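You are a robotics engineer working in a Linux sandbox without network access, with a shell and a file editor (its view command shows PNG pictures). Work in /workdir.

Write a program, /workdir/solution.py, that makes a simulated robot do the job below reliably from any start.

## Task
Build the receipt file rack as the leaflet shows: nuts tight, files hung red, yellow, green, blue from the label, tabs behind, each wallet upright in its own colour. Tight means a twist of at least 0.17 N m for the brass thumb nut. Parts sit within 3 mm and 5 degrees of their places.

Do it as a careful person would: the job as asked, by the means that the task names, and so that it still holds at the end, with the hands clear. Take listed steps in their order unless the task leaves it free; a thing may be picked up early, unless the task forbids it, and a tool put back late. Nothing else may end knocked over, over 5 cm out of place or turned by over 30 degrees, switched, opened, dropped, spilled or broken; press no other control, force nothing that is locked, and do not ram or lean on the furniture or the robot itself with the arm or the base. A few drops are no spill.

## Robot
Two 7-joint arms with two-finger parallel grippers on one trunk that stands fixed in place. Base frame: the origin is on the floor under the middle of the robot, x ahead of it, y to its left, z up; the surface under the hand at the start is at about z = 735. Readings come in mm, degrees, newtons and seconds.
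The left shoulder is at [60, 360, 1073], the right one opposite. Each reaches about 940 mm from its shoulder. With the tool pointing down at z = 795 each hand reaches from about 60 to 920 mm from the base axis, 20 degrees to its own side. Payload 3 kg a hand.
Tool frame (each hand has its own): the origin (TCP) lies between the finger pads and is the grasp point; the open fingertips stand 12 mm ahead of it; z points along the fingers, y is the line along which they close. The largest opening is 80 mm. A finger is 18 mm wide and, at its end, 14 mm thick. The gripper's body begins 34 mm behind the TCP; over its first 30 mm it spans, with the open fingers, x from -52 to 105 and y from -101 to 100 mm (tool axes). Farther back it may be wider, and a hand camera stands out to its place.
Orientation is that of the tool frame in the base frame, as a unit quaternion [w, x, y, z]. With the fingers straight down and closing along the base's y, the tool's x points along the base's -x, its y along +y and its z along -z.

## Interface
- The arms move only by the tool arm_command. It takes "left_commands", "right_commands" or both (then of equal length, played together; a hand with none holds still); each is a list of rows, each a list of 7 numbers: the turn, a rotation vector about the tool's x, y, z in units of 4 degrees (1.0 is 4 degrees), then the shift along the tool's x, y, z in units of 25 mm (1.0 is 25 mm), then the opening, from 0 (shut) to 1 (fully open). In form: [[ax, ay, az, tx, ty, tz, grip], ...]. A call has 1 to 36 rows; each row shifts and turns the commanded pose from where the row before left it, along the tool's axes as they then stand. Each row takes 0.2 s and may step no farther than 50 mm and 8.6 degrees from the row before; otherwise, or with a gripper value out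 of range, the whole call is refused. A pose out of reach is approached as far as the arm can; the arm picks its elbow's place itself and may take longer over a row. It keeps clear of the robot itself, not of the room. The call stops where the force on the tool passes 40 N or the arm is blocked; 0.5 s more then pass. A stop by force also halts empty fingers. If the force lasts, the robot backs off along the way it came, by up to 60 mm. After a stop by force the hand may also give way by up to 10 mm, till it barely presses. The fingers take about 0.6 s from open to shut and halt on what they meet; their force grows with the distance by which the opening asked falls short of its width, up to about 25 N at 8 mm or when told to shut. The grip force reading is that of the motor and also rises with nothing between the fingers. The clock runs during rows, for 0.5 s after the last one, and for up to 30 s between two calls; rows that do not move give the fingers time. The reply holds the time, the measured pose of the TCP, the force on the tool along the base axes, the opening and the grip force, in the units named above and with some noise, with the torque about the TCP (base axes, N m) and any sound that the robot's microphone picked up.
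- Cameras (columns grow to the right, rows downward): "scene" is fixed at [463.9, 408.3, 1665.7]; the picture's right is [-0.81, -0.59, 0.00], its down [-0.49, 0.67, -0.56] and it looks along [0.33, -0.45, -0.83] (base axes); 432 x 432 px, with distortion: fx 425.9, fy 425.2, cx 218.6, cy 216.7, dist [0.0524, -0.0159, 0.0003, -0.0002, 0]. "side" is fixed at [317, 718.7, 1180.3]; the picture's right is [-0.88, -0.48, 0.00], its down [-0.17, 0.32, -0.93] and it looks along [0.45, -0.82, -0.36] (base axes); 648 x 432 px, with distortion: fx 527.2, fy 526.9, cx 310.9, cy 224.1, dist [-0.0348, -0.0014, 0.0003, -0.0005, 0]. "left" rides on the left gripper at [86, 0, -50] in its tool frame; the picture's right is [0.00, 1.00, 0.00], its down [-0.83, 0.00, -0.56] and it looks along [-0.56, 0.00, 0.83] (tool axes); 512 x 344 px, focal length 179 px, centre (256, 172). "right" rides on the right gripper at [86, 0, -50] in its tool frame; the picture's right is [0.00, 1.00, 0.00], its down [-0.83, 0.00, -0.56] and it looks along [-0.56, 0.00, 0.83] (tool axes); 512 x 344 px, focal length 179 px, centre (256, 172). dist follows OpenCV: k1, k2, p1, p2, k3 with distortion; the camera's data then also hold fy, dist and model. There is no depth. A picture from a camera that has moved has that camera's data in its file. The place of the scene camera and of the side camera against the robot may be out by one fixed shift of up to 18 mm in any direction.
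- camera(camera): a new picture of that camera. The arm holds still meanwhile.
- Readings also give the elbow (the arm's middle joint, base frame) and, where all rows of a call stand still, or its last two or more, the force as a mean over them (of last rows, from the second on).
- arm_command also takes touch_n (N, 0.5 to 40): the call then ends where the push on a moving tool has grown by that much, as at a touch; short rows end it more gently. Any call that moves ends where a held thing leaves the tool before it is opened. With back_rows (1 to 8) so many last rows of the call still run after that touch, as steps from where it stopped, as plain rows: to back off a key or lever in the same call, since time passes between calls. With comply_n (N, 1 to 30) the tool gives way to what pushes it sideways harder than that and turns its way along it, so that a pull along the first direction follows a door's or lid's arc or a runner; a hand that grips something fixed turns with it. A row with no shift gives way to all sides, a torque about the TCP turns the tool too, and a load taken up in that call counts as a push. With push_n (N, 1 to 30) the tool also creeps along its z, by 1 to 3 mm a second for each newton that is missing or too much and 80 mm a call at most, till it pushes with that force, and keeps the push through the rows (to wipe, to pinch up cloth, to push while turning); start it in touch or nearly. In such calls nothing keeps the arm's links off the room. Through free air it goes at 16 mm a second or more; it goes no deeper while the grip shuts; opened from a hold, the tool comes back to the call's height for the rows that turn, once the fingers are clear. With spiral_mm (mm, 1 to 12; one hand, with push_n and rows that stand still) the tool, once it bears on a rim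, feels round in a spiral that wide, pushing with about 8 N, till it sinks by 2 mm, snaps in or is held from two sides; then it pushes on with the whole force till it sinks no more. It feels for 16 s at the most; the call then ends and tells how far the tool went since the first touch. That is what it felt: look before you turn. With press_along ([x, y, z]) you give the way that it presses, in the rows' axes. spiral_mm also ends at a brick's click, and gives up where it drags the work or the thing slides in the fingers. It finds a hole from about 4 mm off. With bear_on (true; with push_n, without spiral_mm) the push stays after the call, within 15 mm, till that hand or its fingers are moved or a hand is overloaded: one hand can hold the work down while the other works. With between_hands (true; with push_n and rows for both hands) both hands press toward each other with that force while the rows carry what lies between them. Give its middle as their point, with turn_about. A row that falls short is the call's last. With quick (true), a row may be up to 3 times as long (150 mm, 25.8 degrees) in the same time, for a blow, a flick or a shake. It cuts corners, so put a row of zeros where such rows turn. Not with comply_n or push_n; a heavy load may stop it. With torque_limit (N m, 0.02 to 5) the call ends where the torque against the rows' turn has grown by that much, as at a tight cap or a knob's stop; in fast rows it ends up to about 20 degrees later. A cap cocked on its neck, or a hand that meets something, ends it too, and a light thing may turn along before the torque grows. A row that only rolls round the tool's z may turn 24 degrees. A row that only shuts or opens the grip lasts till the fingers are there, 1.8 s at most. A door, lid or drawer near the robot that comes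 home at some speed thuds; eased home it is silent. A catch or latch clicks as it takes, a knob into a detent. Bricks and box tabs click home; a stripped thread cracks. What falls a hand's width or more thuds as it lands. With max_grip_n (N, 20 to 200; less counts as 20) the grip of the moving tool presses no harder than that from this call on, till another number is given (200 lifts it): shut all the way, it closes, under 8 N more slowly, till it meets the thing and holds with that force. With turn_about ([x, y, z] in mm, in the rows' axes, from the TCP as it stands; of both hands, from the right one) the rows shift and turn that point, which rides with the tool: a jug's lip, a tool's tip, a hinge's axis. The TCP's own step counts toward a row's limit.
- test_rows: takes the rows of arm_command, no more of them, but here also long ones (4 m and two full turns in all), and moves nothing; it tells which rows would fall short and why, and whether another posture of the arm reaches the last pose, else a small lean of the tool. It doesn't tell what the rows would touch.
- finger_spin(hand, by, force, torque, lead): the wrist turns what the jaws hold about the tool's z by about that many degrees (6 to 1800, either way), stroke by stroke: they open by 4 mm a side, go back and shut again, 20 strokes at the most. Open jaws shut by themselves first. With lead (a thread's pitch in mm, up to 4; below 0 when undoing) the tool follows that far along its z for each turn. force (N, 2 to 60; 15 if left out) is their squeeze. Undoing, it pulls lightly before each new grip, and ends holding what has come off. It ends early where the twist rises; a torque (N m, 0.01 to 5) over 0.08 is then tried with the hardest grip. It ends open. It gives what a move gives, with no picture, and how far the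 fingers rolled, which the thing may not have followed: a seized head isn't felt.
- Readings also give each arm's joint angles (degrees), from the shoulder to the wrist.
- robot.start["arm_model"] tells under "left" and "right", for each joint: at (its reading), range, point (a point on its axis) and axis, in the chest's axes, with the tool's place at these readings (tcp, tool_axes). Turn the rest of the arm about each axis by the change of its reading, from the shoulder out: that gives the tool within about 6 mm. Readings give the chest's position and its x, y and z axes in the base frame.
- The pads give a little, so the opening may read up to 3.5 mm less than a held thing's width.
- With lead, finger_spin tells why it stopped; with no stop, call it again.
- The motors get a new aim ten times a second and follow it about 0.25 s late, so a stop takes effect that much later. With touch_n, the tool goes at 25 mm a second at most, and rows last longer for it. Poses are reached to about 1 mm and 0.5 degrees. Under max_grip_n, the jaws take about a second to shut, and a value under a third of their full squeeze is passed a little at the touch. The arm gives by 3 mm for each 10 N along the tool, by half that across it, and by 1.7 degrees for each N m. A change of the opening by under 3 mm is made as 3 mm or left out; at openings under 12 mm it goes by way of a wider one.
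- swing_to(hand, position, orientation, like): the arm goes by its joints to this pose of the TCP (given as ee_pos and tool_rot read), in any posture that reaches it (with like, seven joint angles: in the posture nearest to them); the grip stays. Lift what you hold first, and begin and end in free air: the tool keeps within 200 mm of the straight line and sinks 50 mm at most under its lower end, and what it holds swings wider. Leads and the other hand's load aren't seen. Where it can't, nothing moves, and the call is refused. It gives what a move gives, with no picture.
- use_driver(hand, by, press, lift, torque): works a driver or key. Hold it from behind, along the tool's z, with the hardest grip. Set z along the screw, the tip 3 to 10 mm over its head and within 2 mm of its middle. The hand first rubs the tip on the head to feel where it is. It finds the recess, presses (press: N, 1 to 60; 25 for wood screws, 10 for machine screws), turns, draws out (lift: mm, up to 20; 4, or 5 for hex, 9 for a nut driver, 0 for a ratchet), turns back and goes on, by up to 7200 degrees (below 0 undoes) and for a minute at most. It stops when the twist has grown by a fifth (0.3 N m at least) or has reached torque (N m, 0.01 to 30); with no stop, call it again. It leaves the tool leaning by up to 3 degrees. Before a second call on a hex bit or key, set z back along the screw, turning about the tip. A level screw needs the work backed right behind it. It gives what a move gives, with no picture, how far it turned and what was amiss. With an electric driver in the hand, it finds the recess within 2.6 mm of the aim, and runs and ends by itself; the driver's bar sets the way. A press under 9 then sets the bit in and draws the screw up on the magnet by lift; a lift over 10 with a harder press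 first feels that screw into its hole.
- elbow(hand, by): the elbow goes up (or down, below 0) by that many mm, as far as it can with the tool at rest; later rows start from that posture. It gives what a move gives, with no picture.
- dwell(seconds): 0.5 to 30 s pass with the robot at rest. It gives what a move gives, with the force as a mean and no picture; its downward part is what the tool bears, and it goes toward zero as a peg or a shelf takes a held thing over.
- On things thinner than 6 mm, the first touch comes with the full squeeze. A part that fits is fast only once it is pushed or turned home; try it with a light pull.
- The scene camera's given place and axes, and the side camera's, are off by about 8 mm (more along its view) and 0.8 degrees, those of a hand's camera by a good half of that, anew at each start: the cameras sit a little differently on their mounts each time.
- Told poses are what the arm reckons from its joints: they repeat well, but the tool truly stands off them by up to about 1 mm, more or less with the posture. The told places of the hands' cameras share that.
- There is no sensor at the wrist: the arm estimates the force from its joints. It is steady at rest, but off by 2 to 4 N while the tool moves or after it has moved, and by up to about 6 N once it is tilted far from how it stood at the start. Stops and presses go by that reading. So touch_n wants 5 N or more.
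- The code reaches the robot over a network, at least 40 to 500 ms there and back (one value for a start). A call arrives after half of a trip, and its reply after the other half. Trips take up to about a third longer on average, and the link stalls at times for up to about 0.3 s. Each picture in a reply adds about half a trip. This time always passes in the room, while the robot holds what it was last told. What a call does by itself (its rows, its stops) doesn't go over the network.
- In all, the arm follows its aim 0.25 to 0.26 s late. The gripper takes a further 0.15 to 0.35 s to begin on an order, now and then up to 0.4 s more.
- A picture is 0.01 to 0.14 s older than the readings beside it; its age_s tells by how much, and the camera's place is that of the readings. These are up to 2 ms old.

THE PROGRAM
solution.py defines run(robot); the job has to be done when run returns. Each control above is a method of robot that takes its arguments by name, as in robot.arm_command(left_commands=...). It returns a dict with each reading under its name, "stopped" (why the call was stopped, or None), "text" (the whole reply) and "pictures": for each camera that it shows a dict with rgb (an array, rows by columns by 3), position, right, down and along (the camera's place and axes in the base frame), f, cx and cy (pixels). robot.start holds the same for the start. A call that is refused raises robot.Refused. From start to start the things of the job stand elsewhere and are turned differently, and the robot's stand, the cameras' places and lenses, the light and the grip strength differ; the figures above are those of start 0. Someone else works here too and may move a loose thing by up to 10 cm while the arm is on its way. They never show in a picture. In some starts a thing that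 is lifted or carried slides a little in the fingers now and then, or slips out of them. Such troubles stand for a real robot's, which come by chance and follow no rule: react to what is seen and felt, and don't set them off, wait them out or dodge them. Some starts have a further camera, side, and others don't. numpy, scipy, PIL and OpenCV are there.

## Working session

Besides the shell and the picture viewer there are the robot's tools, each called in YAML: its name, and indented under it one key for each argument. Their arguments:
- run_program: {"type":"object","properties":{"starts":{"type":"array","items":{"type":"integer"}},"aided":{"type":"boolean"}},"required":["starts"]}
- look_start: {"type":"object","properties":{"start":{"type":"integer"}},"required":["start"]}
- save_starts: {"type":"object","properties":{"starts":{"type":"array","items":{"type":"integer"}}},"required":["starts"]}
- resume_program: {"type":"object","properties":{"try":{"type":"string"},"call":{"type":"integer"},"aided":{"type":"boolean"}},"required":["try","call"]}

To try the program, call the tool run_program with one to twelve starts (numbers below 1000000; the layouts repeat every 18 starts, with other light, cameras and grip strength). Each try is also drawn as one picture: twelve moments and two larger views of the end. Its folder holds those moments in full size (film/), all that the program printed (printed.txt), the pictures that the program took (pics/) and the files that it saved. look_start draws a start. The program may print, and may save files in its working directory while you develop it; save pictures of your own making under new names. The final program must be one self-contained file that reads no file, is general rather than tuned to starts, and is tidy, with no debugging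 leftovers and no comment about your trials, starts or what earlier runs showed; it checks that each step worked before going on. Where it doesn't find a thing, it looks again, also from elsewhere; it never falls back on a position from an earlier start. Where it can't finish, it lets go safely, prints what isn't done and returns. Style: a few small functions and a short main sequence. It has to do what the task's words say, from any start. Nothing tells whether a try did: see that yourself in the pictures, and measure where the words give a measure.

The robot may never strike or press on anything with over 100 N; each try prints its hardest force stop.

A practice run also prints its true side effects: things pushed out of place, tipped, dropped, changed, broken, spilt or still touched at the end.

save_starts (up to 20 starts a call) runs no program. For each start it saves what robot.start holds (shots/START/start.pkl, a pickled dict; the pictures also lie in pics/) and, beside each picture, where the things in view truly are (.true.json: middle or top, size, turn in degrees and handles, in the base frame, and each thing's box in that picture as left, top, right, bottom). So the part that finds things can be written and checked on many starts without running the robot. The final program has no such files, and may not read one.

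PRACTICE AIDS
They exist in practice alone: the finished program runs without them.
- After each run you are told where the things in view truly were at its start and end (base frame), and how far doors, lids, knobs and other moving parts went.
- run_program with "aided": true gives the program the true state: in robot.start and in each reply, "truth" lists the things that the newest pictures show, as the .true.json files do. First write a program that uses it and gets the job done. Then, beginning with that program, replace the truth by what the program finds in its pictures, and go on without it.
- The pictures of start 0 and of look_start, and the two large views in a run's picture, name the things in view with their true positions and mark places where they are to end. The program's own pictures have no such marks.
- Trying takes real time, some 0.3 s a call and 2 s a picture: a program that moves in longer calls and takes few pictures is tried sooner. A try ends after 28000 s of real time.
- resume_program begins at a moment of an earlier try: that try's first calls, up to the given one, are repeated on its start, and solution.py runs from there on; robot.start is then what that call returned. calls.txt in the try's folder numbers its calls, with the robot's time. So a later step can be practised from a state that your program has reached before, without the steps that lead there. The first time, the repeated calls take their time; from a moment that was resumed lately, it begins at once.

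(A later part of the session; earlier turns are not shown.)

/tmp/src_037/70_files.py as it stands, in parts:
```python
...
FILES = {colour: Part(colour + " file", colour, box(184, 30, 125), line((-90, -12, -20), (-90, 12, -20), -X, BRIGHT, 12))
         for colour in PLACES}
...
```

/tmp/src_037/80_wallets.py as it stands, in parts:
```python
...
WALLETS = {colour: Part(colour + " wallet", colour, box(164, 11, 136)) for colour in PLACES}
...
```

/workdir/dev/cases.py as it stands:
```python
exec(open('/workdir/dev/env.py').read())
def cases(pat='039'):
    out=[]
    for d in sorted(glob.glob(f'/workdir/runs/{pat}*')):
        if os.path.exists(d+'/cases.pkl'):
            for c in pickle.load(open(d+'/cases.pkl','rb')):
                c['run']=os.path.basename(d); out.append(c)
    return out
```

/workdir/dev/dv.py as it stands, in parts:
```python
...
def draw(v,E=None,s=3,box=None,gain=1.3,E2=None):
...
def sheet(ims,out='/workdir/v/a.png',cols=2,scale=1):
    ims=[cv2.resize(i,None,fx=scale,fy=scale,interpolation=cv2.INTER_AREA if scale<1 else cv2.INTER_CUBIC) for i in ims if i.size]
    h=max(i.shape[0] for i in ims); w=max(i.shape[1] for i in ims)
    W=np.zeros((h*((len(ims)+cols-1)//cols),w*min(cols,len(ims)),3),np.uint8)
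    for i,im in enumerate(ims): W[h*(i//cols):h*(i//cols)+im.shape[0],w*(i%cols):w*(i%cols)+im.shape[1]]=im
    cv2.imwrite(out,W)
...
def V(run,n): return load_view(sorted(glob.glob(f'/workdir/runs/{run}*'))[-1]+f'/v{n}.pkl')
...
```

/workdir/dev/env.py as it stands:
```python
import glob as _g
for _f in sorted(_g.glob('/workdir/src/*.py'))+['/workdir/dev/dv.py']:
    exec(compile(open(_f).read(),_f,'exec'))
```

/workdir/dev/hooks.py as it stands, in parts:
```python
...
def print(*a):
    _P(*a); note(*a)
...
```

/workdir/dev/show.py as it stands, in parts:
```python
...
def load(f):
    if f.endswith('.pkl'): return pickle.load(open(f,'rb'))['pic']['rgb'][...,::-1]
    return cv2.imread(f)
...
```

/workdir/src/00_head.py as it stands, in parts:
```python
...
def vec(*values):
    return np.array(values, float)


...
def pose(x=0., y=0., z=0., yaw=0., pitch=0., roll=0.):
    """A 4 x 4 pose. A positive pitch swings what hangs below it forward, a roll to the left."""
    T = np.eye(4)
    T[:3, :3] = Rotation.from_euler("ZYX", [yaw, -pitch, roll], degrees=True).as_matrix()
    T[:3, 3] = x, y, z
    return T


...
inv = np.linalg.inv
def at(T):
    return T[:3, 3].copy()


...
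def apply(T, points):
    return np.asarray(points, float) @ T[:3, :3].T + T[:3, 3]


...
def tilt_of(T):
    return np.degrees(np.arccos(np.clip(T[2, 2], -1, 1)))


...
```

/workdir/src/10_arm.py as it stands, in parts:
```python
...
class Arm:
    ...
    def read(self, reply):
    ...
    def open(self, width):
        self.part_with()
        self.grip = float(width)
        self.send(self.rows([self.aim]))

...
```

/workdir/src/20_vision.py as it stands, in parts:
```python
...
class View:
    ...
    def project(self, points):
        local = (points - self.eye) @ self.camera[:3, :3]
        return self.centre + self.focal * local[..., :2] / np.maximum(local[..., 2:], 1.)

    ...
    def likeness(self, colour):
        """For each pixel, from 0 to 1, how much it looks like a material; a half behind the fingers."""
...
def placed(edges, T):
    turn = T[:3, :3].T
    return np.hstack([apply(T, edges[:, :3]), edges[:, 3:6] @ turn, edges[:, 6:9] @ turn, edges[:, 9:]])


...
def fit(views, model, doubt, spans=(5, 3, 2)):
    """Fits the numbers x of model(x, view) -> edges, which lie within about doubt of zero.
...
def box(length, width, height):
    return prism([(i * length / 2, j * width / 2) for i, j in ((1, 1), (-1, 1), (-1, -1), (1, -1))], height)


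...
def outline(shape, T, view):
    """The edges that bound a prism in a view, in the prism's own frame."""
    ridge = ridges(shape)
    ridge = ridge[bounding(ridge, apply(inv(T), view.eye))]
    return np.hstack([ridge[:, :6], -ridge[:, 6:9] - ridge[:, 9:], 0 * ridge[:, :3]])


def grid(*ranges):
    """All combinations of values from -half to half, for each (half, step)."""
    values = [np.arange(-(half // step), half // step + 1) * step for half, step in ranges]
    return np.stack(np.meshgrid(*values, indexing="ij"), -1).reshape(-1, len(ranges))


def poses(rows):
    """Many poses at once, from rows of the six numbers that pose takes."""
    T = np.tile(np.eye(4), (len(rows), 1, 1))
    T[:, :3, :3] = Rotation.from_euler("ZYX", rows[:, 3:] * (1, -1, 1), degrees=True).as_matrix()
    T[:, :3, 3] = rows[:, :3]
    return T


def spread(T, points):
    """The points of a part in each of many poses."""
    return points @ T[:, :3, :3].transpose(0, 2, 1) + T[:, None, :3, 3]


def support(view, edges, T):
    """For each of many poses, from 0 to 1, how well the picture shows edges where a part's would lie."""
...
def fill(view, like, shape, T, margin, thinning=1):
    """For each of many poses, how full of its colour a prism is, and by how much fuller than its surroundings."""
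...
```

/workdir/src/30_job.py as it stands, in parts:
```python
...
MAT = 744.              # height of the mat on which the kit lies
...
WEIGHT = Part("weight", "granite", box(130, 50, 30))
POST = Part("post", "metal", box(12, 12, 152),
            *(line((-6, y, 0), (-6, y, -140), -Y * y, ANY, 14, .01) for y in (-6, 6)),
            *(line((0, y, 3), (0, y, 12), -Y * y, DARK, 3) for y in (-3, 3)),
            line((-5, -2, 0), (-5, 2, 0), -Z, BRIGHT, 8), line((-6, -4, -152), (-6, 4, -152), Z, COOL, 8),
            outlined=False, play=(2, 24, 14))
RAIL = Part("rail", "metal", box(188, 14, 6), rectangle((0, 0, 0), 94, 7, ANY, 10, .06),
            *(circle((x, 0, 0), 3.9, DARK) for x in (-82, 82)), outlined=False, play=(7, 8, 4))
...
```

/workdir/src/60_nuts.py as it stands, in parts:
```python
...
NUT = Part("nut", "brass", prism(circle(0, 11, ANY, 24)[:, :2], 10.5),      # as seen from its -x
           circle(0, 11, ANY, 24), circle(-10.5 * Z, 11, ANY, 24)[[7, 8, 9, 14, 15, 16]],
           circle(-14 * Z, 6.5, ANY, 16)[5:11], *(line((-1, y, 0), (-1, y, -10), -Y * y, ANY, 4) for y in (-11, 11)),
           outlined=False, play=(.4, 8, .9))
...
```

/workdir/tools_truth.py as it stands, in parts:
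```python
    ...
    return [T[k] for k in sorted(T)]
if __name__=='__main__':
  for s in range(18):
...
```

View /workdir/v/a.png

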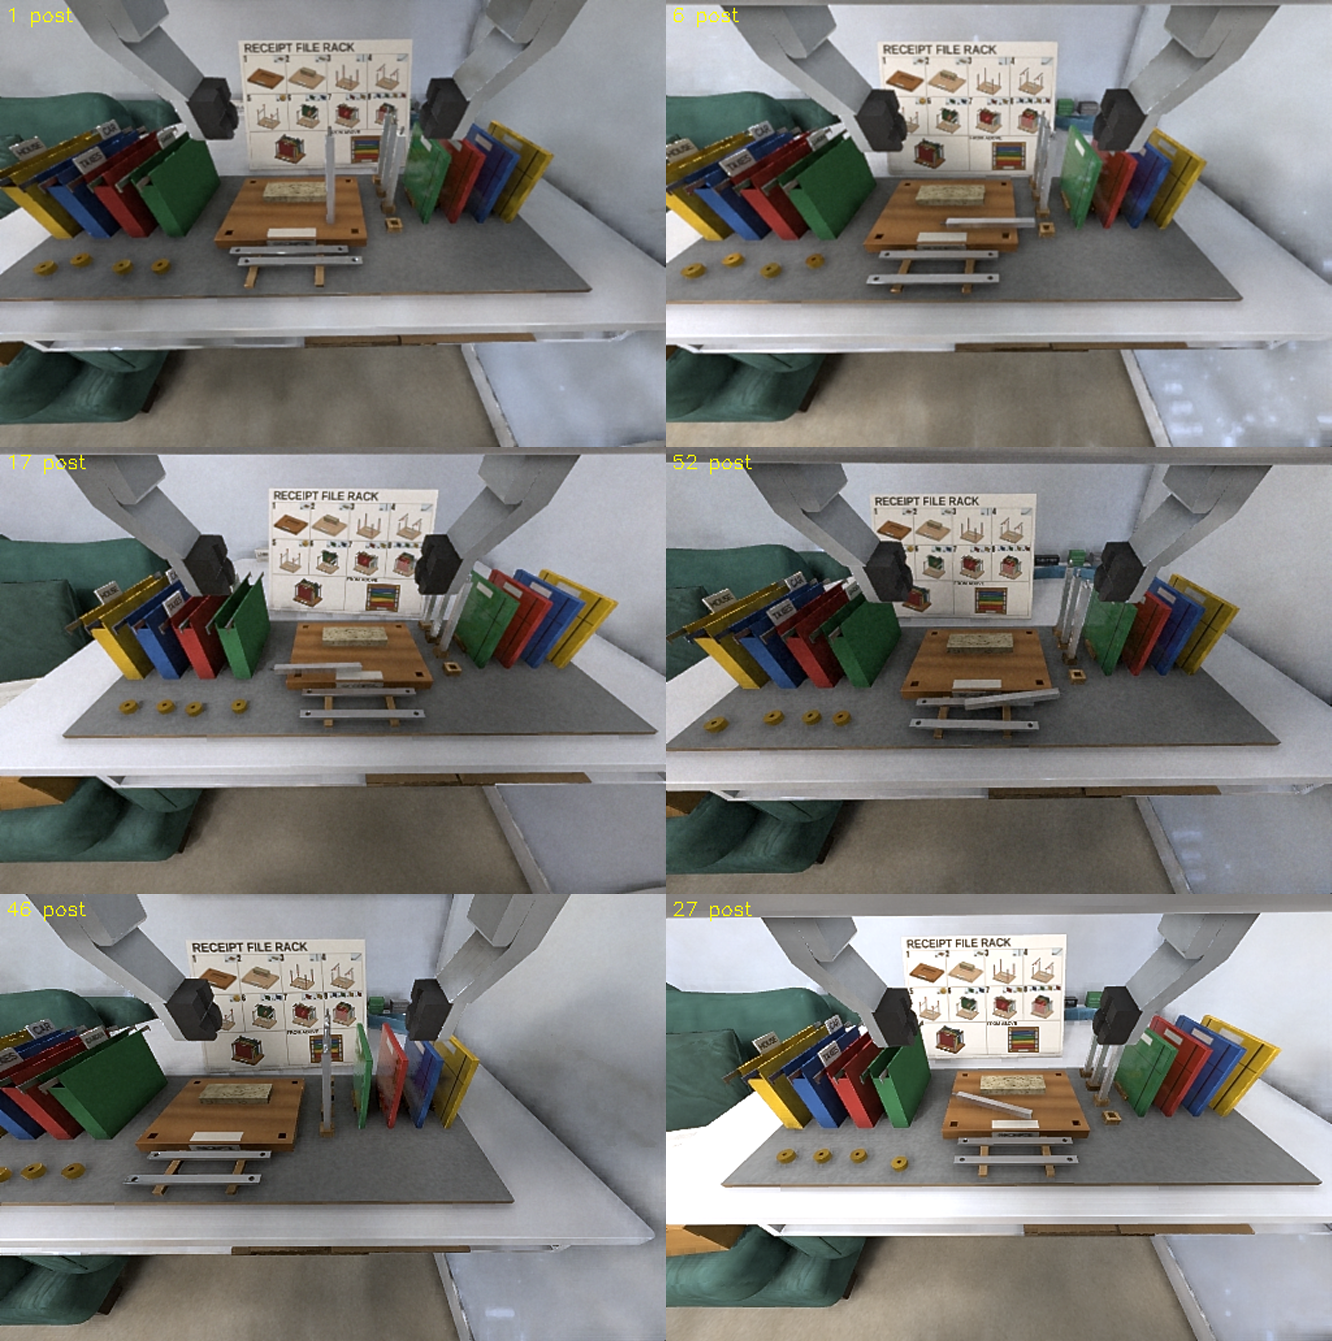

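View /workdir/v/b.png

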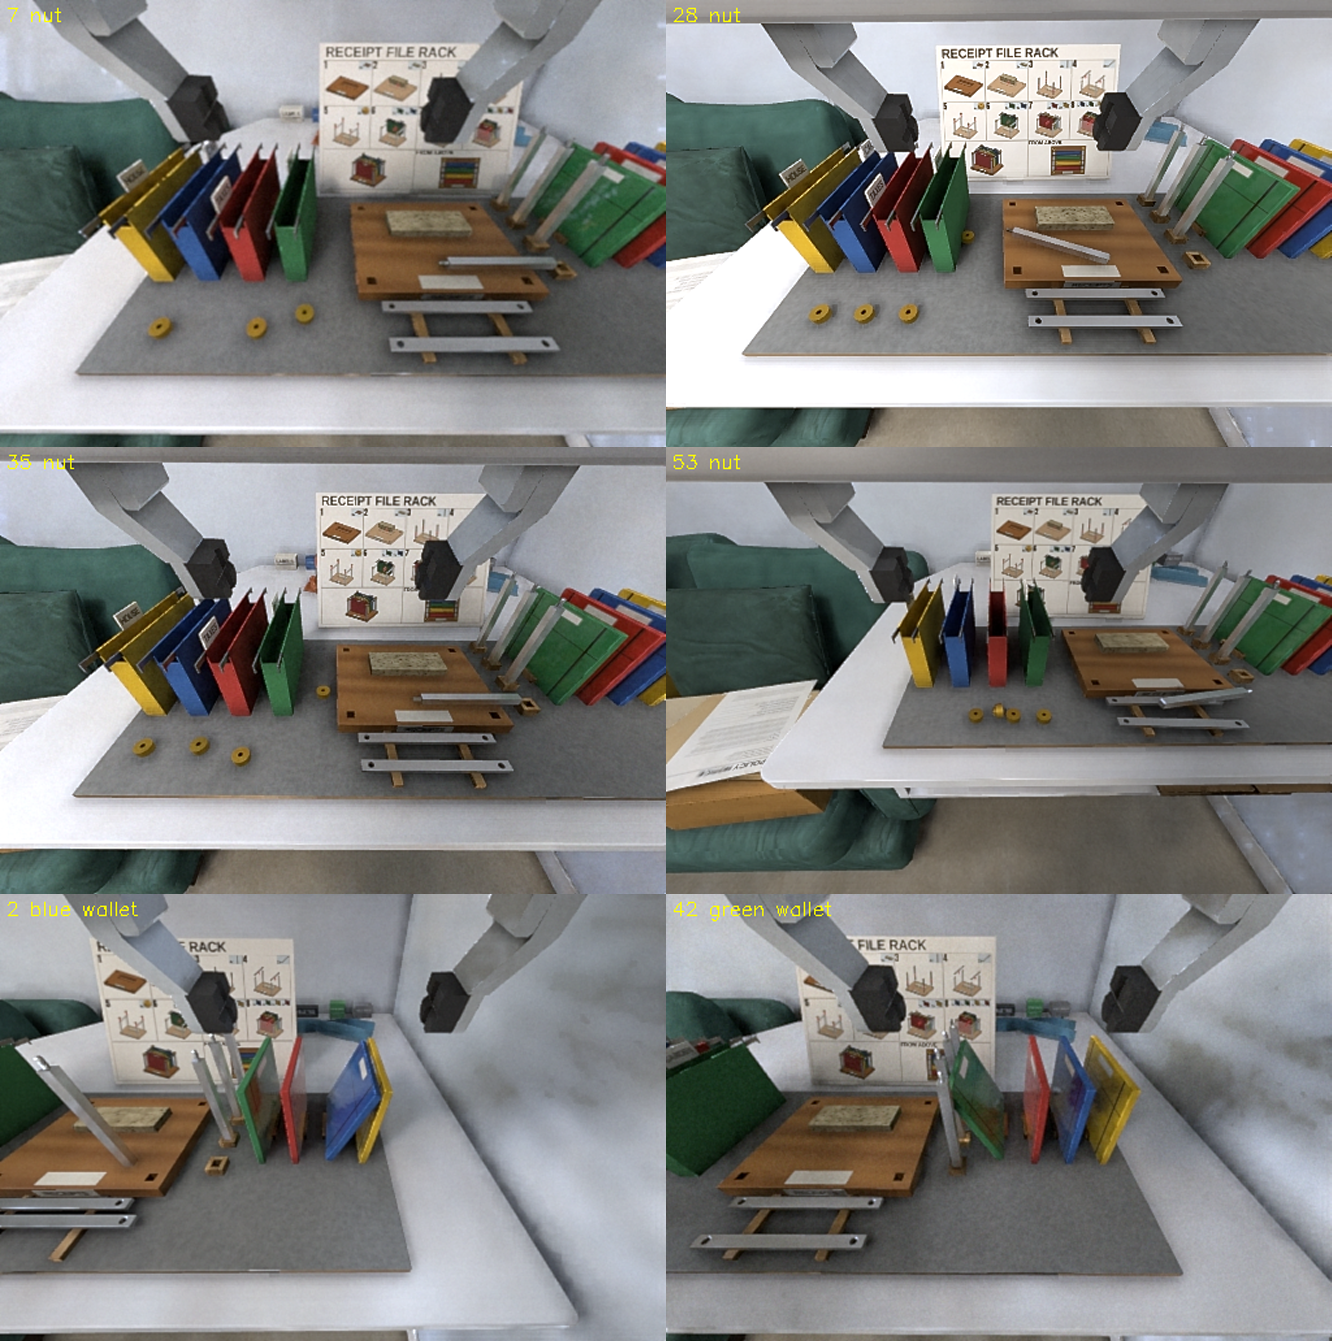

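```bash
cd /workdir && cat > dev/t_hunt.py <<'E'
exec(open('/workdir/dev/cases.py').read())
import time
def pixel(view, like, points):
    p = np.clip(np.rint(view.project(points)), 0, vec(*like.shape[::-1]) - 1).astype(int)
    return like[p[..., 1], p[..., 0]]
def hunt(views, part, near):
    rng = np.random.default_rng(0)
    likes = [view.likeness(part.colour) for view in views]
    middle = pose(*part.shape.mean((0, 1)))
    spots = (*near[:2], MAT + 90) + grid((200, 4), (200, 4), (92, 4))
    chance = np.prod([pixel(view, like, spots) for view, like in zip(views, likes)], 0).astype(float) ** 3 + 1e-12
    T = np.tile(np.eye(4), (30000, 1, 1))
    T[:, :3, 3] = rng.choice(spots, len(T), p=chance / chance.sum())
    T[:, :3, :3] = Rotation.random(len(T), rng).as_matrix()
    size = np.ptp(part.shape, axis=(0, 1))
    lever = np.sqrt(size @ size - size ** 2)[::-1] / 115
    for step in np.geomspace(min(12, size.max() / 8), .7, 16):
        fills = np.mean([fill(view, like, part.shape, T @ inv(middle), max(2, step), 3 if step>2 else 1) for view, like in zip(views, likes)], 0)
        sunk = MAT - 12 - spread(T @ inv(middle), part.shape.reshape(-1, 3))[..., 2].min(1)
        order = np.argsort(-fills.sum(0) + sunk.clip(0) / 20)
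        best, full = T[order[0]] @ inv(middle), fills[:, order[0]]
        kept = T[order[:max(10, int(step * 15))]]
        noise = step * rng.standard_normal((1500, 6)) * rng.random((1500, 6)) ** 2 * np.r_[2, 2, 2, 2 / lever]
        T = np.concatenate([kept, rng.choice(kept, len(noise)) @ poses(noise)])
    edges = [outline(part.shape, best, view) for view in views]
    x, share = fit(views, lambda x, view: placed(edges[views.index(view)], best @ middle @ pose(*x) @ inv(middle)), np.r_[2, 2, 2, 2 / lever], (3, 2, 1.5))
    return best @ middle @ pose(*x) @ inv(middle), full, share
PARTS={p.name:p for p in [POST,RAIL,NUT,WEIGHT,*FILES.values(),*WALLETS.values()]}
def known(c,part):
    kit=c['kit']; out=[]
    for t in c['truth']:
        n=t['name']; ce=vec(*t['centre'])
        if part.colour=='metal' and 'rail' in n and not(part is RAIL and ce[0]<650): out.append((RAIL.shape,pose(*ce+(0,0,3),t['yaw'])))
    if part.colour=='metal':
        for i in range(int(part is POST),4): out.append((box(12,12,165),kit@pose(55*i-80,-182,143)))
    if part is NUT or part.colour=='yellow':
        if part is not FILES['yellow']: out.append((FILES['yellow'].shape,kit@pose(-5,405,103)))
    return out
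if __name__=='__main__':
    C=cases(); ims=[]
    for i,c in enumerate(C):
        if sys.argv[1] not in c['part']: continue
        part=PARTS[c['part']]; views=[V(c['run'],n) for n in c['calls']]
        for v in views: v.blocks=known(c,part)
        t0=time.time(); T,full,share=hunt(views,part,at(c['loose'])); dt=time.time()-t0
        ce=apply(T,part.shape.mean((0,1))-( (0,0,-6.5) if part is POST else 0)*np.ones(3)*0)
        tr=[t for t in c['truth'] if all(k in t['name'] for k in c['part'].split())]
        t=min(tr,key=lambda t:np.linalg.norm(vec(*t['centre'])-ce)) if tr else None
        print(i,part.name,ce.round(0),'tilt',round(tilt_of(T)),full,round(share,2),'| err',(ce-t['centre']).round(1) if t else None,t and t['tilt'],f'{dt:.1f}s')
        for v in views[1:2]:
            v.blocks=[]; ims.append(draw(v,placed(outline(part.shape,T,v),T),s=2,box=25))
    sheet(ims,cols=5)
E
python3 dev/t_hunt.py post; python3 dev/t_hunt.py rail; python3 dev/t_hunt.py wallet;  python3 dev/t_hunt.py file
```

```text
1 post [ 542. -167.  792.] tilt 90 [0.99 0.46] 0.38 | err [-170.4  -13.9  -55.8] 0 1.4s
6 post [720. -67. 772.] tilt 89 [0.97 0.88] 0.83 | err [ 4.2 -5.4  0.3] 90 1.2s
12 post [732. -86. 773.] tilt 88 [0.8  0.74] 0.78 | err [ 2.5 -4.3  1. ] 90 1.3s
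17 post [708.  83. 772.] tilt 91 [0.89 0.71] 0.89 | err [ 8.2 -4.7  0.1] 90 1.1s
22 post [886. -64. 783.] tilt 119 [0.95 0.52] 0.72 | err [  0.7 153.8 -43.1] 0 1.2s
27 post [527. 114. 917.] tilt 113 [0.85 0.57] 0.46 | err [-211.    57.4  145.4] 90 1.2s
34 post [723. -68. 773.] tilt 90 [0.88 0.8 ] 0.89 | err [ 6.7 -6.1  1.2] 90 1.2s
46 post [913. -63. 924.] tilt 110 [0.94 0.48] 0.53 | err [28.1 55.5 97.9] 0 1.1s
52 post [881. -19. 787.] tilt 127 [0.96 0.6 ] 0.54 | err [ -3.9 149.2 -39.3] 0 1.2s
0 rail [ 637. -106.  755.] tilt 21 [0.99 0.8 ] 0.94 | err [ 3.1 -0.4  0.4] 0 1.2s
5 rail [613.  14. 756.] tilt 158 [1.   0.96] 0.97 | err [1.6 0.8 0.7] 0 1.2s
11 rail [613. -85. 755.] tilt 157 [1.   0.99] 0.89 | err [ 1.9  0.7 -0. ] 0 1.2s
16 rail [611.  12. 757.] tilt 18 [0.99 0.91] 0.95 | err [ 0.2 -0.7  2. ] 0 1.2s
21 rail [611. -38. 757.] tilt 21 [1.   0.94] 0.9 | err [0.5 0.9 1.8] 0 1.2s
26 rail [619.  14. 756.] tilt 156 [0.99 0.98] 0.91 | err [1.4 0.3 1. ] 0 1.1s
33 rail [618.  13. 756.] tilt 22 [1.   0.99] 0.9 | err [ 0.5 -0.2  1.1] 180 1.2s
40 rail [612.  15. 757.] tilt 23 [1.   0.91] 0.88 | err [1.5 0.8 1.9] 0 1.1s
45 rail [613.  69. 756.] tilt 26 [1.   0.92] 0.92 | err [ 0.5 -0.1  1.2] 0 1.2s
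51 rail [610.  14. 757.] tilt 155 [1.   0.94] 0.91 | err [-0.1 -0.5  1.6] 0 1.2s
2 blue wallet [ 810. -464.  813.] tilt 153 [0.81 0.69] 0.81 | err [ 0.7  0.2 -0.6] 27 1.5s
8 green wallet [ 810. -259.  813.] tilt 154 [0.81 0.71] 0.88 | err [ 0.5  0.7 -0.9] 27 1.4s
13 blue wallet [1087. -440.  839.] tilt 116 [0.8  0.21] 0.38 | err [277.1  -4.9  26.6] 0 1.4s
14 yellow wallet [ 810. -487.  810.] tilt 180 [0.77 0.58] 0.88 | err [ 1.  -0.  -1.9] 0 1.6s
18 blue wallet [1126. -349.  819.] tilt 64 [0.79 0.35] 0.29 | err [316.3 -13.7   6.8] 0 1.5s
19 yellow wallet [ 809. -387.  811.] tilt 1 [0.72 0.54] 0.88 | err [ 0.2 -1.1 -1.4] 0 1.5s
24 green wallet [ 810. -309.  813.] tilt 153 [0.83 0.77] 0.85 | err [-1.1  0.9 -0.8] 27 1.4s
29 blue wallet [1134. -366.  814.] tilt 62 [0.81 0.29] 0.41 | err [323.8 -31.4   1.6] 0 1.4s
30 yellow wallet [ 811. -358.  813.] tilt 27 [0.78 0.72] 0.95 | err [ 0.6  0.3 -1.1] 27 1.4s
36 green wallet [ 813. -231.  811.] tilt 180 [0.73 0.7 ] 0.82 | err [-0.1  0.6 -1.1] 0 1.4s
37 red wallet [ 807. -283.  811.] tilt 180 [0.7  0.63] 0.84 | err [ 0.4  0.6 -1.2] 0 1.3s
42 green wallet [ 829. -179.  804.] tilt 9 [0.53 0.39] 0.41 | err [18.4 21.5 -9.5] 29 1.4s
43 red wallet [ 807. -283.  811.] tilt 0 [0.78 0.66] 0.78 | err [-0.2  0.3 -0.8] 0 1.5s
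48 blue wallet [ 811. -314.  813.] tilt 26 [0.81 0.67] 0.88 | err [ 0.3  0.2 -0.6] 27 1.5s
54 green wallet [ 808. -231.  811.] tilt 1 [0.73 0.69] 0.81 | err [ 0.1  0.2 -1.4] 0 1.4s
55 red wallet [ 817. -283.  810.] tilt 179 [0.71 0.55] 0.89 | err [ 0.3  0.4 -1.5] 0 1.5s
3 green file [795. 121. 806.] tilt 179 [0.87 0.73] 0.69 | err [  1.3  -0.2 -10.9] 0 1.7s
4 red file [796. 187. 806.] tilt 180 [0.89 0.65] 0.75 | err [  0.6  -0.1 -11.5] 0 1.6s
9 blue file [795. 355. 808.] tilt 180 [0.78 0.7 ] 0.68 | err [-1.   0.6 -8.8] 0 1.5s
10 yellow file [796. 420. 805.] tilt 1 [0.79 0.75] 0.68 | err [ -0.6  -0.3 -11.6] 0 1.6s
15 blue file [787. 159. 936.] tilt 13 [0.87 0.53] 0.39 | err [ 10.9   2.3 -27.7] 0 1.5s
20 blue file [777. 289. 812.] tilt 151 [0.62 0.41] 0.36 | err [ -6.7 -13.4  26.1] 67 1.6s
25 blue file [787. 260. 791.] tilt 77 [0.95 0.84] 0.85 | err [ -0.5 -10.3  -3.1] 77 1.6s
31 green file [804. 196. 817.] tilt 8 [0.85 0.8 ] 0.76 | err [ -1.3   1.3 -11.8] 7 1.5s
32 red file [797. 287. 807.] tilt 180 [0.88 0.78] 0.74 | err [-0.   0.4 -9.9] 0 1.5s
38 blue file [793. 354. 808.] tilt 180 [0.82 0.77] 0.74 | err [-0.6 -0.3 -9.3] 0 1.6s
39 yellow file [796. 419. 806.] tilt 180 [0.81 0.76] 0.79 | err [ -0.8  -0.4 -11.2] 0 1.6s
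44 blue file [762. 219. 786.] tilt 63 [0.98 0.9 ] 0.88 | err [-0.  10.   4.7] 117 1.7s
49 green file [795. 272. 807.] tilt 179 [0.77 0.66] 0.64 | err [ -0.5  -0.1 -10. ] 0 1.5s
50 red file [732. 253. 788.] tilt 86 [0.95 0.92] 0.78 | err [ 3.4 10.7  2.3] 94 1.5s
56 blue file [792. 336. 805.] tilt 179 [0.71 0.65] 0.66 | err [ -0.    0.4 -12.3] 0 1.5s
57 yellow file [782. 336. 931.] tilt 0 [0.85 0.73] 0.74 | err [ -0.1   0.  -11. ] 0 1.4s
```

```bash
cd /workdir && python3 - <<'E'
s=open('dev/t_hunt.py').read()
s=s.replace("""        sunk = MAT - 12 - spread(T @ inv(middle), part.shape.reshape(-1, 3))[..., 2].min(1)
        order = np.argsort(-fills.sum(0) + sunk.clip(0) / 20)""","""        corners = spread(T @ inv(middle), part.shape.reshape(-1, 3))
        outside = np.maximum((540, -2000, MAT - 12) - corners, corners - (930, 2000, 1100)).clip(0).max((1, 2))
        order = np.argsort(-fills.sum(0) + outside / 20 + .3 * np.abs(T[:, 2, :3]).sum(1))""")
s=s.replace("np.r_[2, 2, 2, 2 / lever]","np.r_[2, 2, 2, np.minimum(2 / lever, 2)]",2).replace("rng.random((1500, 6)) ** 2 * np.r_[2, 2, 2, np.minimum(2 / lever, 2)]","rng.random((1500, 6)) ** 2 * np.r_[2, 2, 2, 2 / lever]")
s=s.replace("    if part.colour=='metal':\n","    if part.colour=='metal':\n        out.append((box(200,900,400),kit@pose(225,0,378)))\n")
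s=s.replace("        for v in views[1:2]:","""        if part is POST:
            stud=box(5,5,11)+(0,0,12.5); F=np.array([T,T@pose(0,0,-152,0,180)])
            print('   stud',np.mean([fill(v,v.likeness('metal'),stud,F,2) for v in views],0).round(2).tolist(),np.mean([[support(v,outline(stud,f,v),f[None])[0] for f in F] for v in views],0),apply(F[0],(0,0,0)).round(0), [np.linalg.norm(apply(f,(0,0,-152))-apply(c['loose'],(0,0,-152))).round() for f in F])
        for v in views[1:2]:""")
open('dev/t_hunt.py','w').write(s)
E
python3 dev/t_hunt.py rail | cut -c1-100; python3 dev/t_hunt.py "e wallet"; python3 dev/t_hunt.py post; 
```

```text
0 rail [ 638. -107.  755.] tilt 179 [0.98 0.78] 0.87 | err [ 3.5 -0.6 -0. ] 0 1.4s
5 rail [612.  14. 755.] tilt 179 [1.   0.96] 0.79 | err [1.3 0.8 0.4] 0 1.3s
11 rail [613. -85. 754.] tilt 178 [0.99 0.98] 0.81 | err [ 1.9  0.7 -0.8] 0 1.3s
16 rail [613.  12. 754.] tilt 1 [0.99 0.91] 0.83 | err [ 1.5 -0.7 -0.7] 0 1.3s
21 rail [612. -38. 755.] tilt 2 [1.   0.93] 0.73 | err [0.7 0.9 0. ] 0 1.2s
26 rail [620.  15. 754.] tilt 1 [0.99 0.97] 0.61 | err [ 1.6  0.6 -1.1] 0 1.2s
33 rail [617.  13. 755.] tilt 180 [1.   0.99] 0.66 | err [ 0.2  0.  -0.1] 180 1.2s
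40 rail [612.  15. 755.] tilt 1 [0.99 0.9 ] 0.7 | err [ 1.9  0.6 -0.4] 0 1.3s
45 rail [616.  69. 755.] tilt 180 [0.99 0.91] 0.57 | err [ 2.9 -0.  -0. ] 0 1.3s
51 rail [609.  14. 755.] tilt 179 [0.99 0.94] 0.63 | err [-0.6 -0.5  0.1] 0 1.3s
2 blue wallet [ 810. -464.  813.] tilt 27 [0.81 0.68] 0.81 | err [ 0.8  0.2 -0.7] 27 1.5s
13 blue wallet [ 811. -434.  810.] tilt 180 [0.7  0.63] 0.84 | err [ 0.9  1.4 -1.5] 0 1.4s
18 blue wallet [ 810. -336.  810.] tilt 180 [0.66 0.56] 0.84 | err [ 0.5 -0.7 -1.5] 0 1.4s
29 blue wallet [ 811. -335.  810.] tilt 0 [0.69 0.61] 0.82 | err [ 0.7 -0.1 -1.5] 0 1.4s
48 blue wallet [ 811. -314.  813.] tilt 154 [0.81 0.67] 0.87 | err [ 0.3  0.1 -0.5] 27 1.4s
1 post [ 545. -201.  744.] tilt 90 [1.   0.32] 0.37 | err [-167.   -48.3 -104.4] 0 1.3s
   stud [[0.68, 1.0], [-0.09, 0.03]] [0.15 0.16] [ 545. -277.  743.] [np.float64(177.0), np.float64(213.0)]
6 post [717. -67. 772.] tilt 90 [0.89 0.84] 0.79 | err [ 0.9 -5.  -0.2] 90 1.2s
   stud [[0.23, 0.35], [-0.17, 0.1]] [0.5  0.51] [ 718. -143.  771.] [np.float64(92.0), np.float64(65.0)]
12 post [728. -86. 773.] tilt 89 [0.76 0.75] 0.79 | err [-2.2 -4.5  1.3] 90 1.3s
   stud [[0.0, 0.32], [-0.16, 0.05]] [0.35 0.44] [ 708. -160.  775.] [np.float64(119.0), np.float64(41.0)]
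17 post [705.  83. 771.] tilt 89 [0.89 0.7 ] 0.75 | err [ 4.8 -5.3 -1.1] 90 1.3s
   stud [[0.09, 0.83], [-0.19, -0.11]] [0.3  0.38] [706.   7. 772.] [np.float64(99.0), np.float64(60.0)]
22 post [710. -18. 771.] tilt 89 [0.89 0.84] 0.82 | err [ 4.1 -5.2 -0.9] 90 1.2s
   stud [[0.21, 0.13], [-0.15, -0.1]] [0.52 0.35] [706.  58. 772.] [np.float64(53.0), np.float64(106.0)]
27 post [737.  53. 773.] tilt 88 [0.75 0.74] 0.72 | err [-1.5 -4.5  0.5] 90 1.3s
   stud [[0.0, 0.3], [-0.2, 0.08]] [0.45 0.57] [704. -16. 775.] [np.float64(114.0), np.float64(52.0)]
34 post [716. -67. 772.] tilt 90 [0.82 0.8 ] 0.96 | err [ 0.4 -5.2  0.1] 90 1.2s
   stud [[0.17, 0.26], [-0.22, 0.06]] [0.51 0.48] [ 716. -143.  772.] [np.float64(93.0), np.float64(65.0)]
46 post [ 545. -234.  779.] tilt 91 [0.95 0.44] 0.35 | err [-175.5 -115.7  -46.6] 0 1.2s
   stud [[0.69, 1.0], [-0.04, 0.03]] [0.11 0.18] [ 546. -310.  778.] [np.float64(183.0), np.float64(261.0)]
52 post [567. -93. 747.] tilt 89 [0.95 0.37] 0.37 | err [-88.5 -41.5 -16.7] 90 1.2s
   stud [[0.8, 0.75], [0.17, 0.07]] [0.17 0.19] [568. -17. 748.] [np.float64(205.0), np.float64(146.0)]
```

View /workdir/v/a.png

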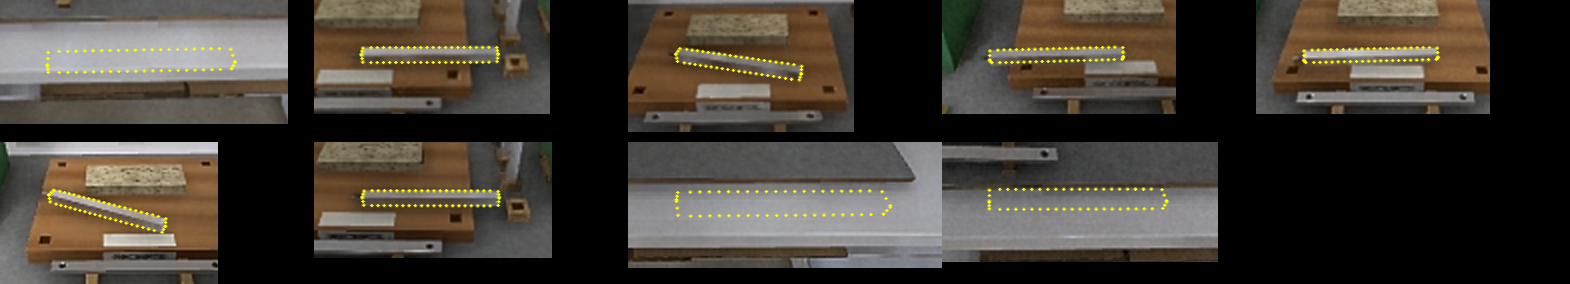

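```bash
cd /workdir && python3 - <<'E'
s=open('dev/t_hunt.py').read()
s=s.replace("        out.append((box(200,900,400),kit@pose(225,0,378)))\n","        out.append((box(200,900,400),kit@pose(225,0,378))); out.append((box(200,1500,300),kit@pose(-315,0,-25)))\n")
s=s.replace("    middle = pose(","""    sharp = []
    for view in views:
        g = np.linalg.norm(cv2.morphologyEx(cv2.GaussianBlur(view.rgb,(0,0),.6), cv2.MORPH_GRADIENT, np.ones((3, 3))), axis=2)
        sharp.append(g / (g + 30))
    middle = pose(""")
s=s.replace("        corners = spread","""        ed = np.mean([np.subtract(*fill(view, g, part.shape, T @ inv(middle), 0, 3)) for view, g in zip(views, sharp)], 0)
        corners = spread""").replace("-fills.sum(0) +","-fills.sum(0) - EW * ed * fills[0] +").replace("fills[:, order[0]]","np.r_[fills[:, order[0]],ed[order[0]]]").replace("import time","import time\nEW=float(os.environ.get('EW',2))")
open('dev/t_hunt.py','w').write(s)
E
python3 dev/t_hunt.py rail | cut -c1-100; python3 dev/t_hunt.py "n wallet"; python3 dev/t_hunt.py post | grep -v stud; 
```

```text
0 rail [ 638. -107.  754.] tilt 168 [0.99 0.77 0.73] 0.95 | err [ 3.9 -0.5 -0.8] 0 1.9s
5 rail [613.  14. 755.] tilt 1 [1.   0.96 0.72] 0.81 | err [ 2.   0.8 -0.3] 0 1.8s
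11 rail [614. -85. 753.] tilt 179 [0.99 0.98 0.68] 0.84 | err [ 2.9  0.8 -1.8] 0 1.8s
16 rail [613.  12. 754.] tilt 1 [0.99 0.9  0.69] 0.83 | err [ 1.8 -0.7 -1.1] 0 1.8s
21 rail [613. -38. 754.] tilt 178 [1.   0.91 0.74] 0.85 | err [ 1.9  0.9 -1.1] 0 1.8s
26 rail [620.  14. 754.] tilt 2 [0.99 0.98 0.7 ] 0.65 | err [ 1.8  0.3 -1.1] 0 1.8s
33 rail [619.  13. 754.] tilt 1 [1.   0.98 0.75] 0.73 | err [ 1.6  0.  -1.5] 180 1.8s
40 rail [613.  15. 754.] tilt 0 [0.99 0.89 0.69] 0.69 | err [ 2.5  0.8 -1.3] 0 1.8s
45 rail [615.  69. 754.] tilt 163 [0.99 0.91 0.73] 0.97 | err [ 2.   0.  -0.7] 0 1.8s
51 rail [610.  13. 754.] tilt 9 [0.99 0.93 0.7 ] 0.79 | err [ 0.5 -0.5 -0.6] 0 1.8s
8 green wallet [ 810. -259.  813.] tilt 154 [0.79 0.73 0.55] 0.88 | err [ 0.4  0.7 -0.8] 27 2.4s
24 green wallet [ 810. -309.  813.] tilt 153 [0.82 0.76 0.61] 0.82 | err [-1.   1.  -0.8] 27 2.2s
36 green wallet [ 813. -231.  811.] tilt 0 [0.73 0.7  0.58] 0.82 | err [-0.1  0.6 -1. ] 0 2.2s
42 green wallet [ 835. -177.  803.] tilt 172 [0.52 0.37 0.44] 0.39 | err [24.  23.  -9.7] 29 2.2s
54 green wallet [ 808. -231.  811.] tilt 179 [0.74 0.69 0.54] 0.81 | err [ 0.1  0.3 -1.4] 0 2.1s
1 post [673. -92. 792.] tilt 46 [0.66 0.52 0.58] 0.49 | err [-39.5  61.4 -55.8] 0 1.8s
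6 post [718. -68. 773.] tilt 91 [0.96 0.87 0.71] 0.56 | err [ 2.4 -5.5  0.9] 90 1.7s
12 post [733. -86. 770.] tilt 91 [0.79 0.73 0.66] 0.6 | err [ 3.1 -4.2 -1.6] 90 1.8s
17 post [704.  83. 771.] tilt 91 [0.89 0.7  0.64] 0.65 | err [ 4.5 -5.  -1.1] 90 1.8s
22 post [710. -18. 771.] tilt 90 [0.89 0.84 0.7 ] 0.81 | err [ 4.1 -5.1 -1.1] 90 1.8s
27 post [737.  52. 775.] tilt 86 [0.76 0.76 0.71] 0.52 | err [-1.  -4.6  2.9] 90 1.9s
34 post [720. -68. 771.] tilt 90 [0.88 0.8  0.69] 0.66 | err [ 3.8 -5.9 -0.7] 90 1.9s
46 post [676.  61. 788.] tilt 134 [0.76 0.61 0.61] 0.47 | err [-44.2 178.7 -37.6] 0 1.9s
52 post [655. -46. 764.] tilt 89 [0.71 0.54 0.67] 0.85 | err [-1.3  5.6  0.1] 90 1.9s
```

View /workdir/v/a.png

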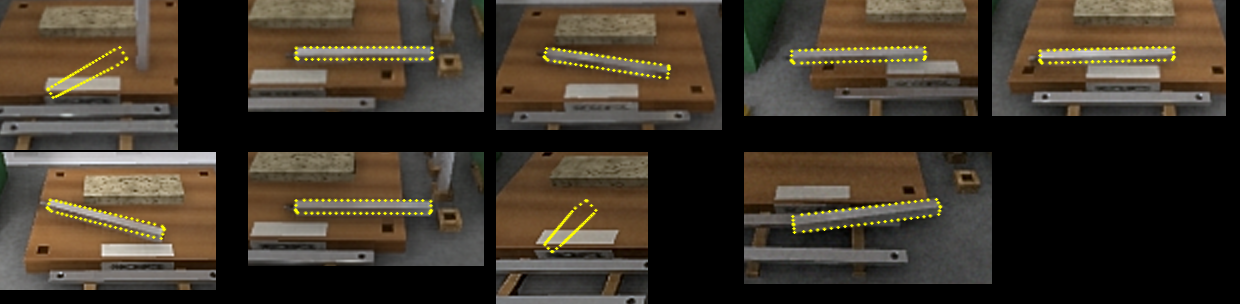

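```bash
cd /workdir && python3 - <<'E'
__name__='x'
exec(open('/workdir/dev/t_hunt.py').read())
C=cases(); ims=[]
for i in (1,46):
    c=C[i]
    for n in c['calls']:
        v=V(c['run'],n); im=draw(v,s=1); v.blocks=known(c,POST); L=(v.likeness('metal')*255).astype(np.uint8)[::-1,::-1]
        ims.append(np.vstack([im[40:260],np.dstack([L]*3)[40:260]]))
sheet(ims,cols=3)
E
```

```text
(no output)
```

View /workdir/v/a.png

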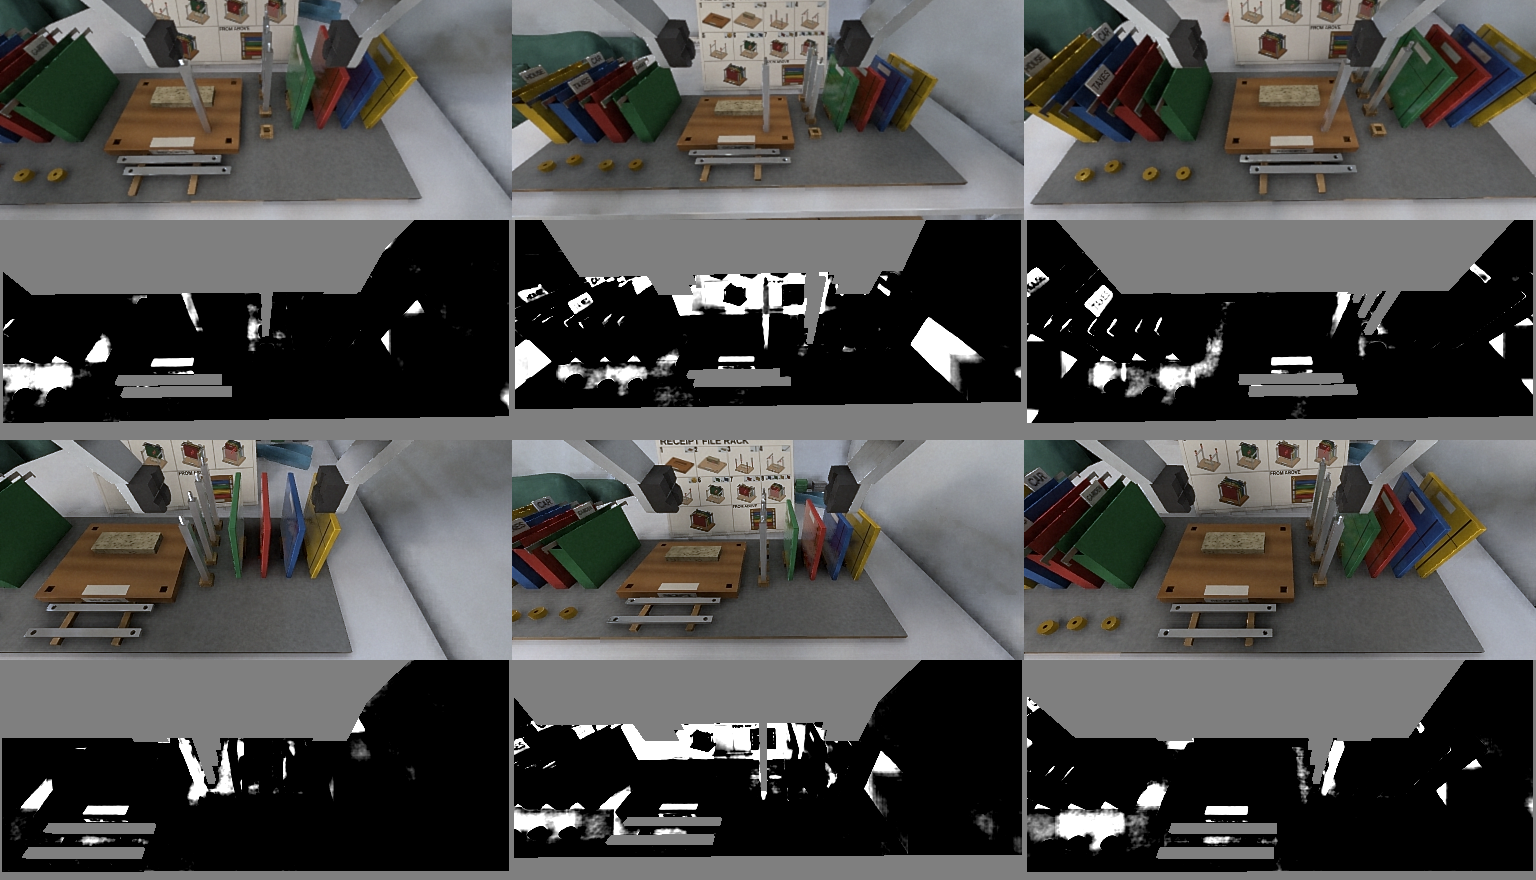

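```bash
cd /workdir && cp -r src /tmp/src_039 && git init -q . 2>/dev/null; cat > .gitignore <<'E'
runs
shots
pics
v
start0
__pycache__
E
git add -A >/dev/null 2>&1; git -c user.name=me -c user.email=a@b commit -qm "state at 039" ; python3 - <<'E'
import json,glob
t=json.load(open(glob.glob('/workdir/shots/3/pics/*scene.true.json')[0])); t=t if isinstance(t,list) else t.get('things',t)
for x in t: print({k:v for k,v in x.items() if k not in('box',)})
E
grep -n "test_rows" -r runs/038_start0/solution.py | head -3; head -c 1500 runs/038_start0/log.txt; grep -rh "test_rows" runs/0[0-3]*/calls.txt | head -3
```

```text
{'name': 'granite weight', 'centre': [672.0, -371.0, 759.0], 'size': [130.0, 50.0, 30.0], 'yaw': -108.0, 'tilt': 0, 'foot_top_z': [744.0, 774.0]}
{'name': 'square post', 'centre': [720.0, -168.0, 826.0], 'size': [12.0, 12.0, 165.0], 'yaw': -90.0, 'tilt': 0, 'foot_top_z': [744.0, 909.0]}
{'name': 'square post', 'centre': [775.0, -168.0, 826.0], 'size': [12.0, 12.0, 165.0], 'yaw': -90.0, 'tilt': 0, 'foot_top_z': [744.0, 909.0]}
{'name': 'square post', 'centre': [830.0, -168.0, 826.0], 'size': [12.0, 12.0, 165.0], 'yaw': -90.0, 'tilt': 0, 'foot_top_z': [744.0, 909.0]}
{'name': 'square post', 'centre': [885.0, -168.0, 826.0], 'size': [12.0, 12.0, 165.0], 'yaw': -90.0, 'tilt': 0, 'foot_top_z': [744.0, 909.0]}
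{'name': 'file rail', 'centre': [610.0, 14.0, 755.0], 'size': [188.0, 14.0, 6.0], 'yaw': -90.0, 'tilt': 0, 'foot_top_z': [752.0, 758.0]}
{'name': 'file rail', 'centre': [657.0, 14.0, 755.0], 'size': [188.0, 14.0, 6.0], 'yaw': -90.0, 'tilt': 0, 'foot_top_z': [752.0, 758.0]}
{'name': 'red receipt file', 'centre': [795.0, 287.0, 817.0], 'size': [237.0, 30.0, 147.0], 'yaw': 0.0, 'tilt': 0, 'foot_top_z': [744.0, 891.0]}
{'name': 'red paper wallet', 'centre': [810.0, -283.0, 812.0], 'size': [164.0, 11.0, 136.0], 'yaw': 0.0, 'tilt': 0, 'foot_top_z': [744.0, 880.0]}
{'name': 'yellow receipt file', 'centre': [795.0, 419.0, 817.0], 'size': [237.0, 30.0, 147.0], 'yaw': 0.0, 'tilt': 0, 'foot_top_z': [744.0, 891.0]}
{'name': 'yellow paper wallet', 'centre': [810.0, -387.0, 812.0], 'size': [164.0, 11.0, 136.0], 'yaw': 0.0, 'tilt': 0, 'foot_top_z': [744.0, 880.0]}
{'name': 'green receipt file', 'centre': [795.0, 221.0, 817.0], 'size': [237.0, 30.0, 147.0], 'yaw': 0.0, 'tilt': 0, 'foot_top_z': [744.0, 891.0]}
{'name': 'green paper wallet', 'centre': [810.0, -231.0, 812.0], 'size': [164.0, 11.0, 136.0], 'yaw': 0.0, 'tilt': 0, 'foot_top_z': [744.0, 880.0]}
{'name': 'blue receipt file', 'centre': [795.0, 353.0, 817.0], 'size': [237.0, 30.0, 147.0], 'yaw': 0.0, 'tilt': 0, 'foot_top_z': [744.0, 891.0]}
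{'name': 'blue paper wallet', 'centre': [810.0, -335.0, 812.0], 'size': [164.0, 11.0, 136.0], 'yaw': 0.0, 'tilt': 0, 'foot_top_z': [744.0, 880.0]}
{'name': 'brass thumb nut', 'centre': [630.0, 379.0, 751.0], 'size': [22.0, 22.0, 14.0], 'yaw': -90.0, 'tilt': 0, 'foot_top_z': [744.0, 758.0]}
[3] right -300 55 90 high [ 500. -300.  901.  -35.   -0.   90.] elbow [ 160. -575. 1297.] j [-83.  38.  61. 151.  93.  57. -84.] f [-3.5  2.6  0.9]
[4]   r 4  at [ 499.8 -301.1  875.9] err [ -0.25  -1.11 115.92] [-0.4 -0.1  0. ] f [-2.8  1.5  1.9] t [-0.37  0.17 -0.01] w 29.9 row 3 (right hand): the arm was blocked (forearm on somethin
[4]    TEXT the right forearm leant on something, up to 65 N | hardest press of base, trunk or arm so far: 65 N
[4] right -300 55 90 FAIL the right hand met something on its way [ 500. -301.  876.  -35.    0.   90.] elbow [ 178. -579. 1285.] j [-77.  40.  54. 149.  92.  58. -87.] f [-2.8  1.5  1.9]
[5]    TEXT hardest press of base, trunk or arm so far: 65 N
[6]    TEXT hardest press of base, trunk or arm so far: 65 N
[7]    TEXT hardest press of base, trunk or arm so far: 65 N
[9]    TEXT right hand out of reach, approached as far as the arm can: row 28 (row 28: joint 2, 5 at its end (1 is at the shoulder); short by 2.0 mm and 5.0 degrees) | hardest press of base, trunk or arm so far: 65 N
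[9] right -300 35 -90 FAIL the right arm cannot reach that far [ 494. -299.  902.   85.   11.  -61.] elbow [-71. -72. 990.] j [ -52.  -99.  115.  161.  164.   45. -134.] f [-3.7  4.3 -0.3]
[10]    TEXT hardest press of base, trunk or arm so far: 65 N
[11]    TEXT hardest press of base, trunk or arm so far: 65 N
[12]    TEXT hardest press of base, trunk or arm so far: 65 N
[14]    TEXT right hand out of reach, approached as far as the arm can: row 27 (row 27:bash: git: command not found
```

```bash
cd /workdir && grep -l test_rows runs/*/calls.txt | head; for f in $(grep -l test_rows runs/*/calls.txt | head -3); do d=$(dirname $f); head -c 900 $d/printed.txt; echo ------; done; grep -h "locate.*file\|locate.*wallet" runs/037_start24/log.txt | cut -c1-120
```

```text
[539] locate blue file 539 [795.85 352.91 869.    -0.01] 0.74 0.78
[542] locate blue file 542 [796.08 352.19 869.    -0.13] 0.87 0.87
[576] locate green file 576 [795.33 220.19 869.    -0.19] 0.7 0.64
[579] locate green file 579 [796.16 220.35 869.    -0.09] 0.83 0.72
[612] locate yellow file 612 [796.44 419.1  869.     0.09] 0.82 0.66
[615] locate yellow file 615 [795.69 418.99 869.     0.42] 0.78 0.66
[650] locate red file 650 [796.15 286.05 869.    -0.08] 0.75 0.83
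[653] locate red file 653 [796.02 286.11 869.    -0.19] 0.86 0.82
[679] locate blue wallet 679 [ 810.81 -335.16  880.      0.05] 0.55 0.89
[682] locate blue wallet 682 [ 811.73 -336.11  880.     -0.42] 0.96 0.85
[707] locate green wallet 707 [ 810.85 -231.25  880.      0.31] 0.47 0.78
[710] locate green wallet 710 [ 811.38 -231.77  880.     -0.15] 0.92 0.75
[734] locate yellow wallet 734 [ 810.27 -386.85  880.     -0.33] 0.71 0.71
[737] locate yellow wallet 737 [ 811.74 -387.49  880.     -0.09] 0.91 0.8
[762] locate red wallet 762 [ 808.71 -283.65  880.     -0.05] 0.62 0.83
[765] locate red wallet 765 [ 811.76 -283.73  880.     -0.26] 0.96 0.86
```

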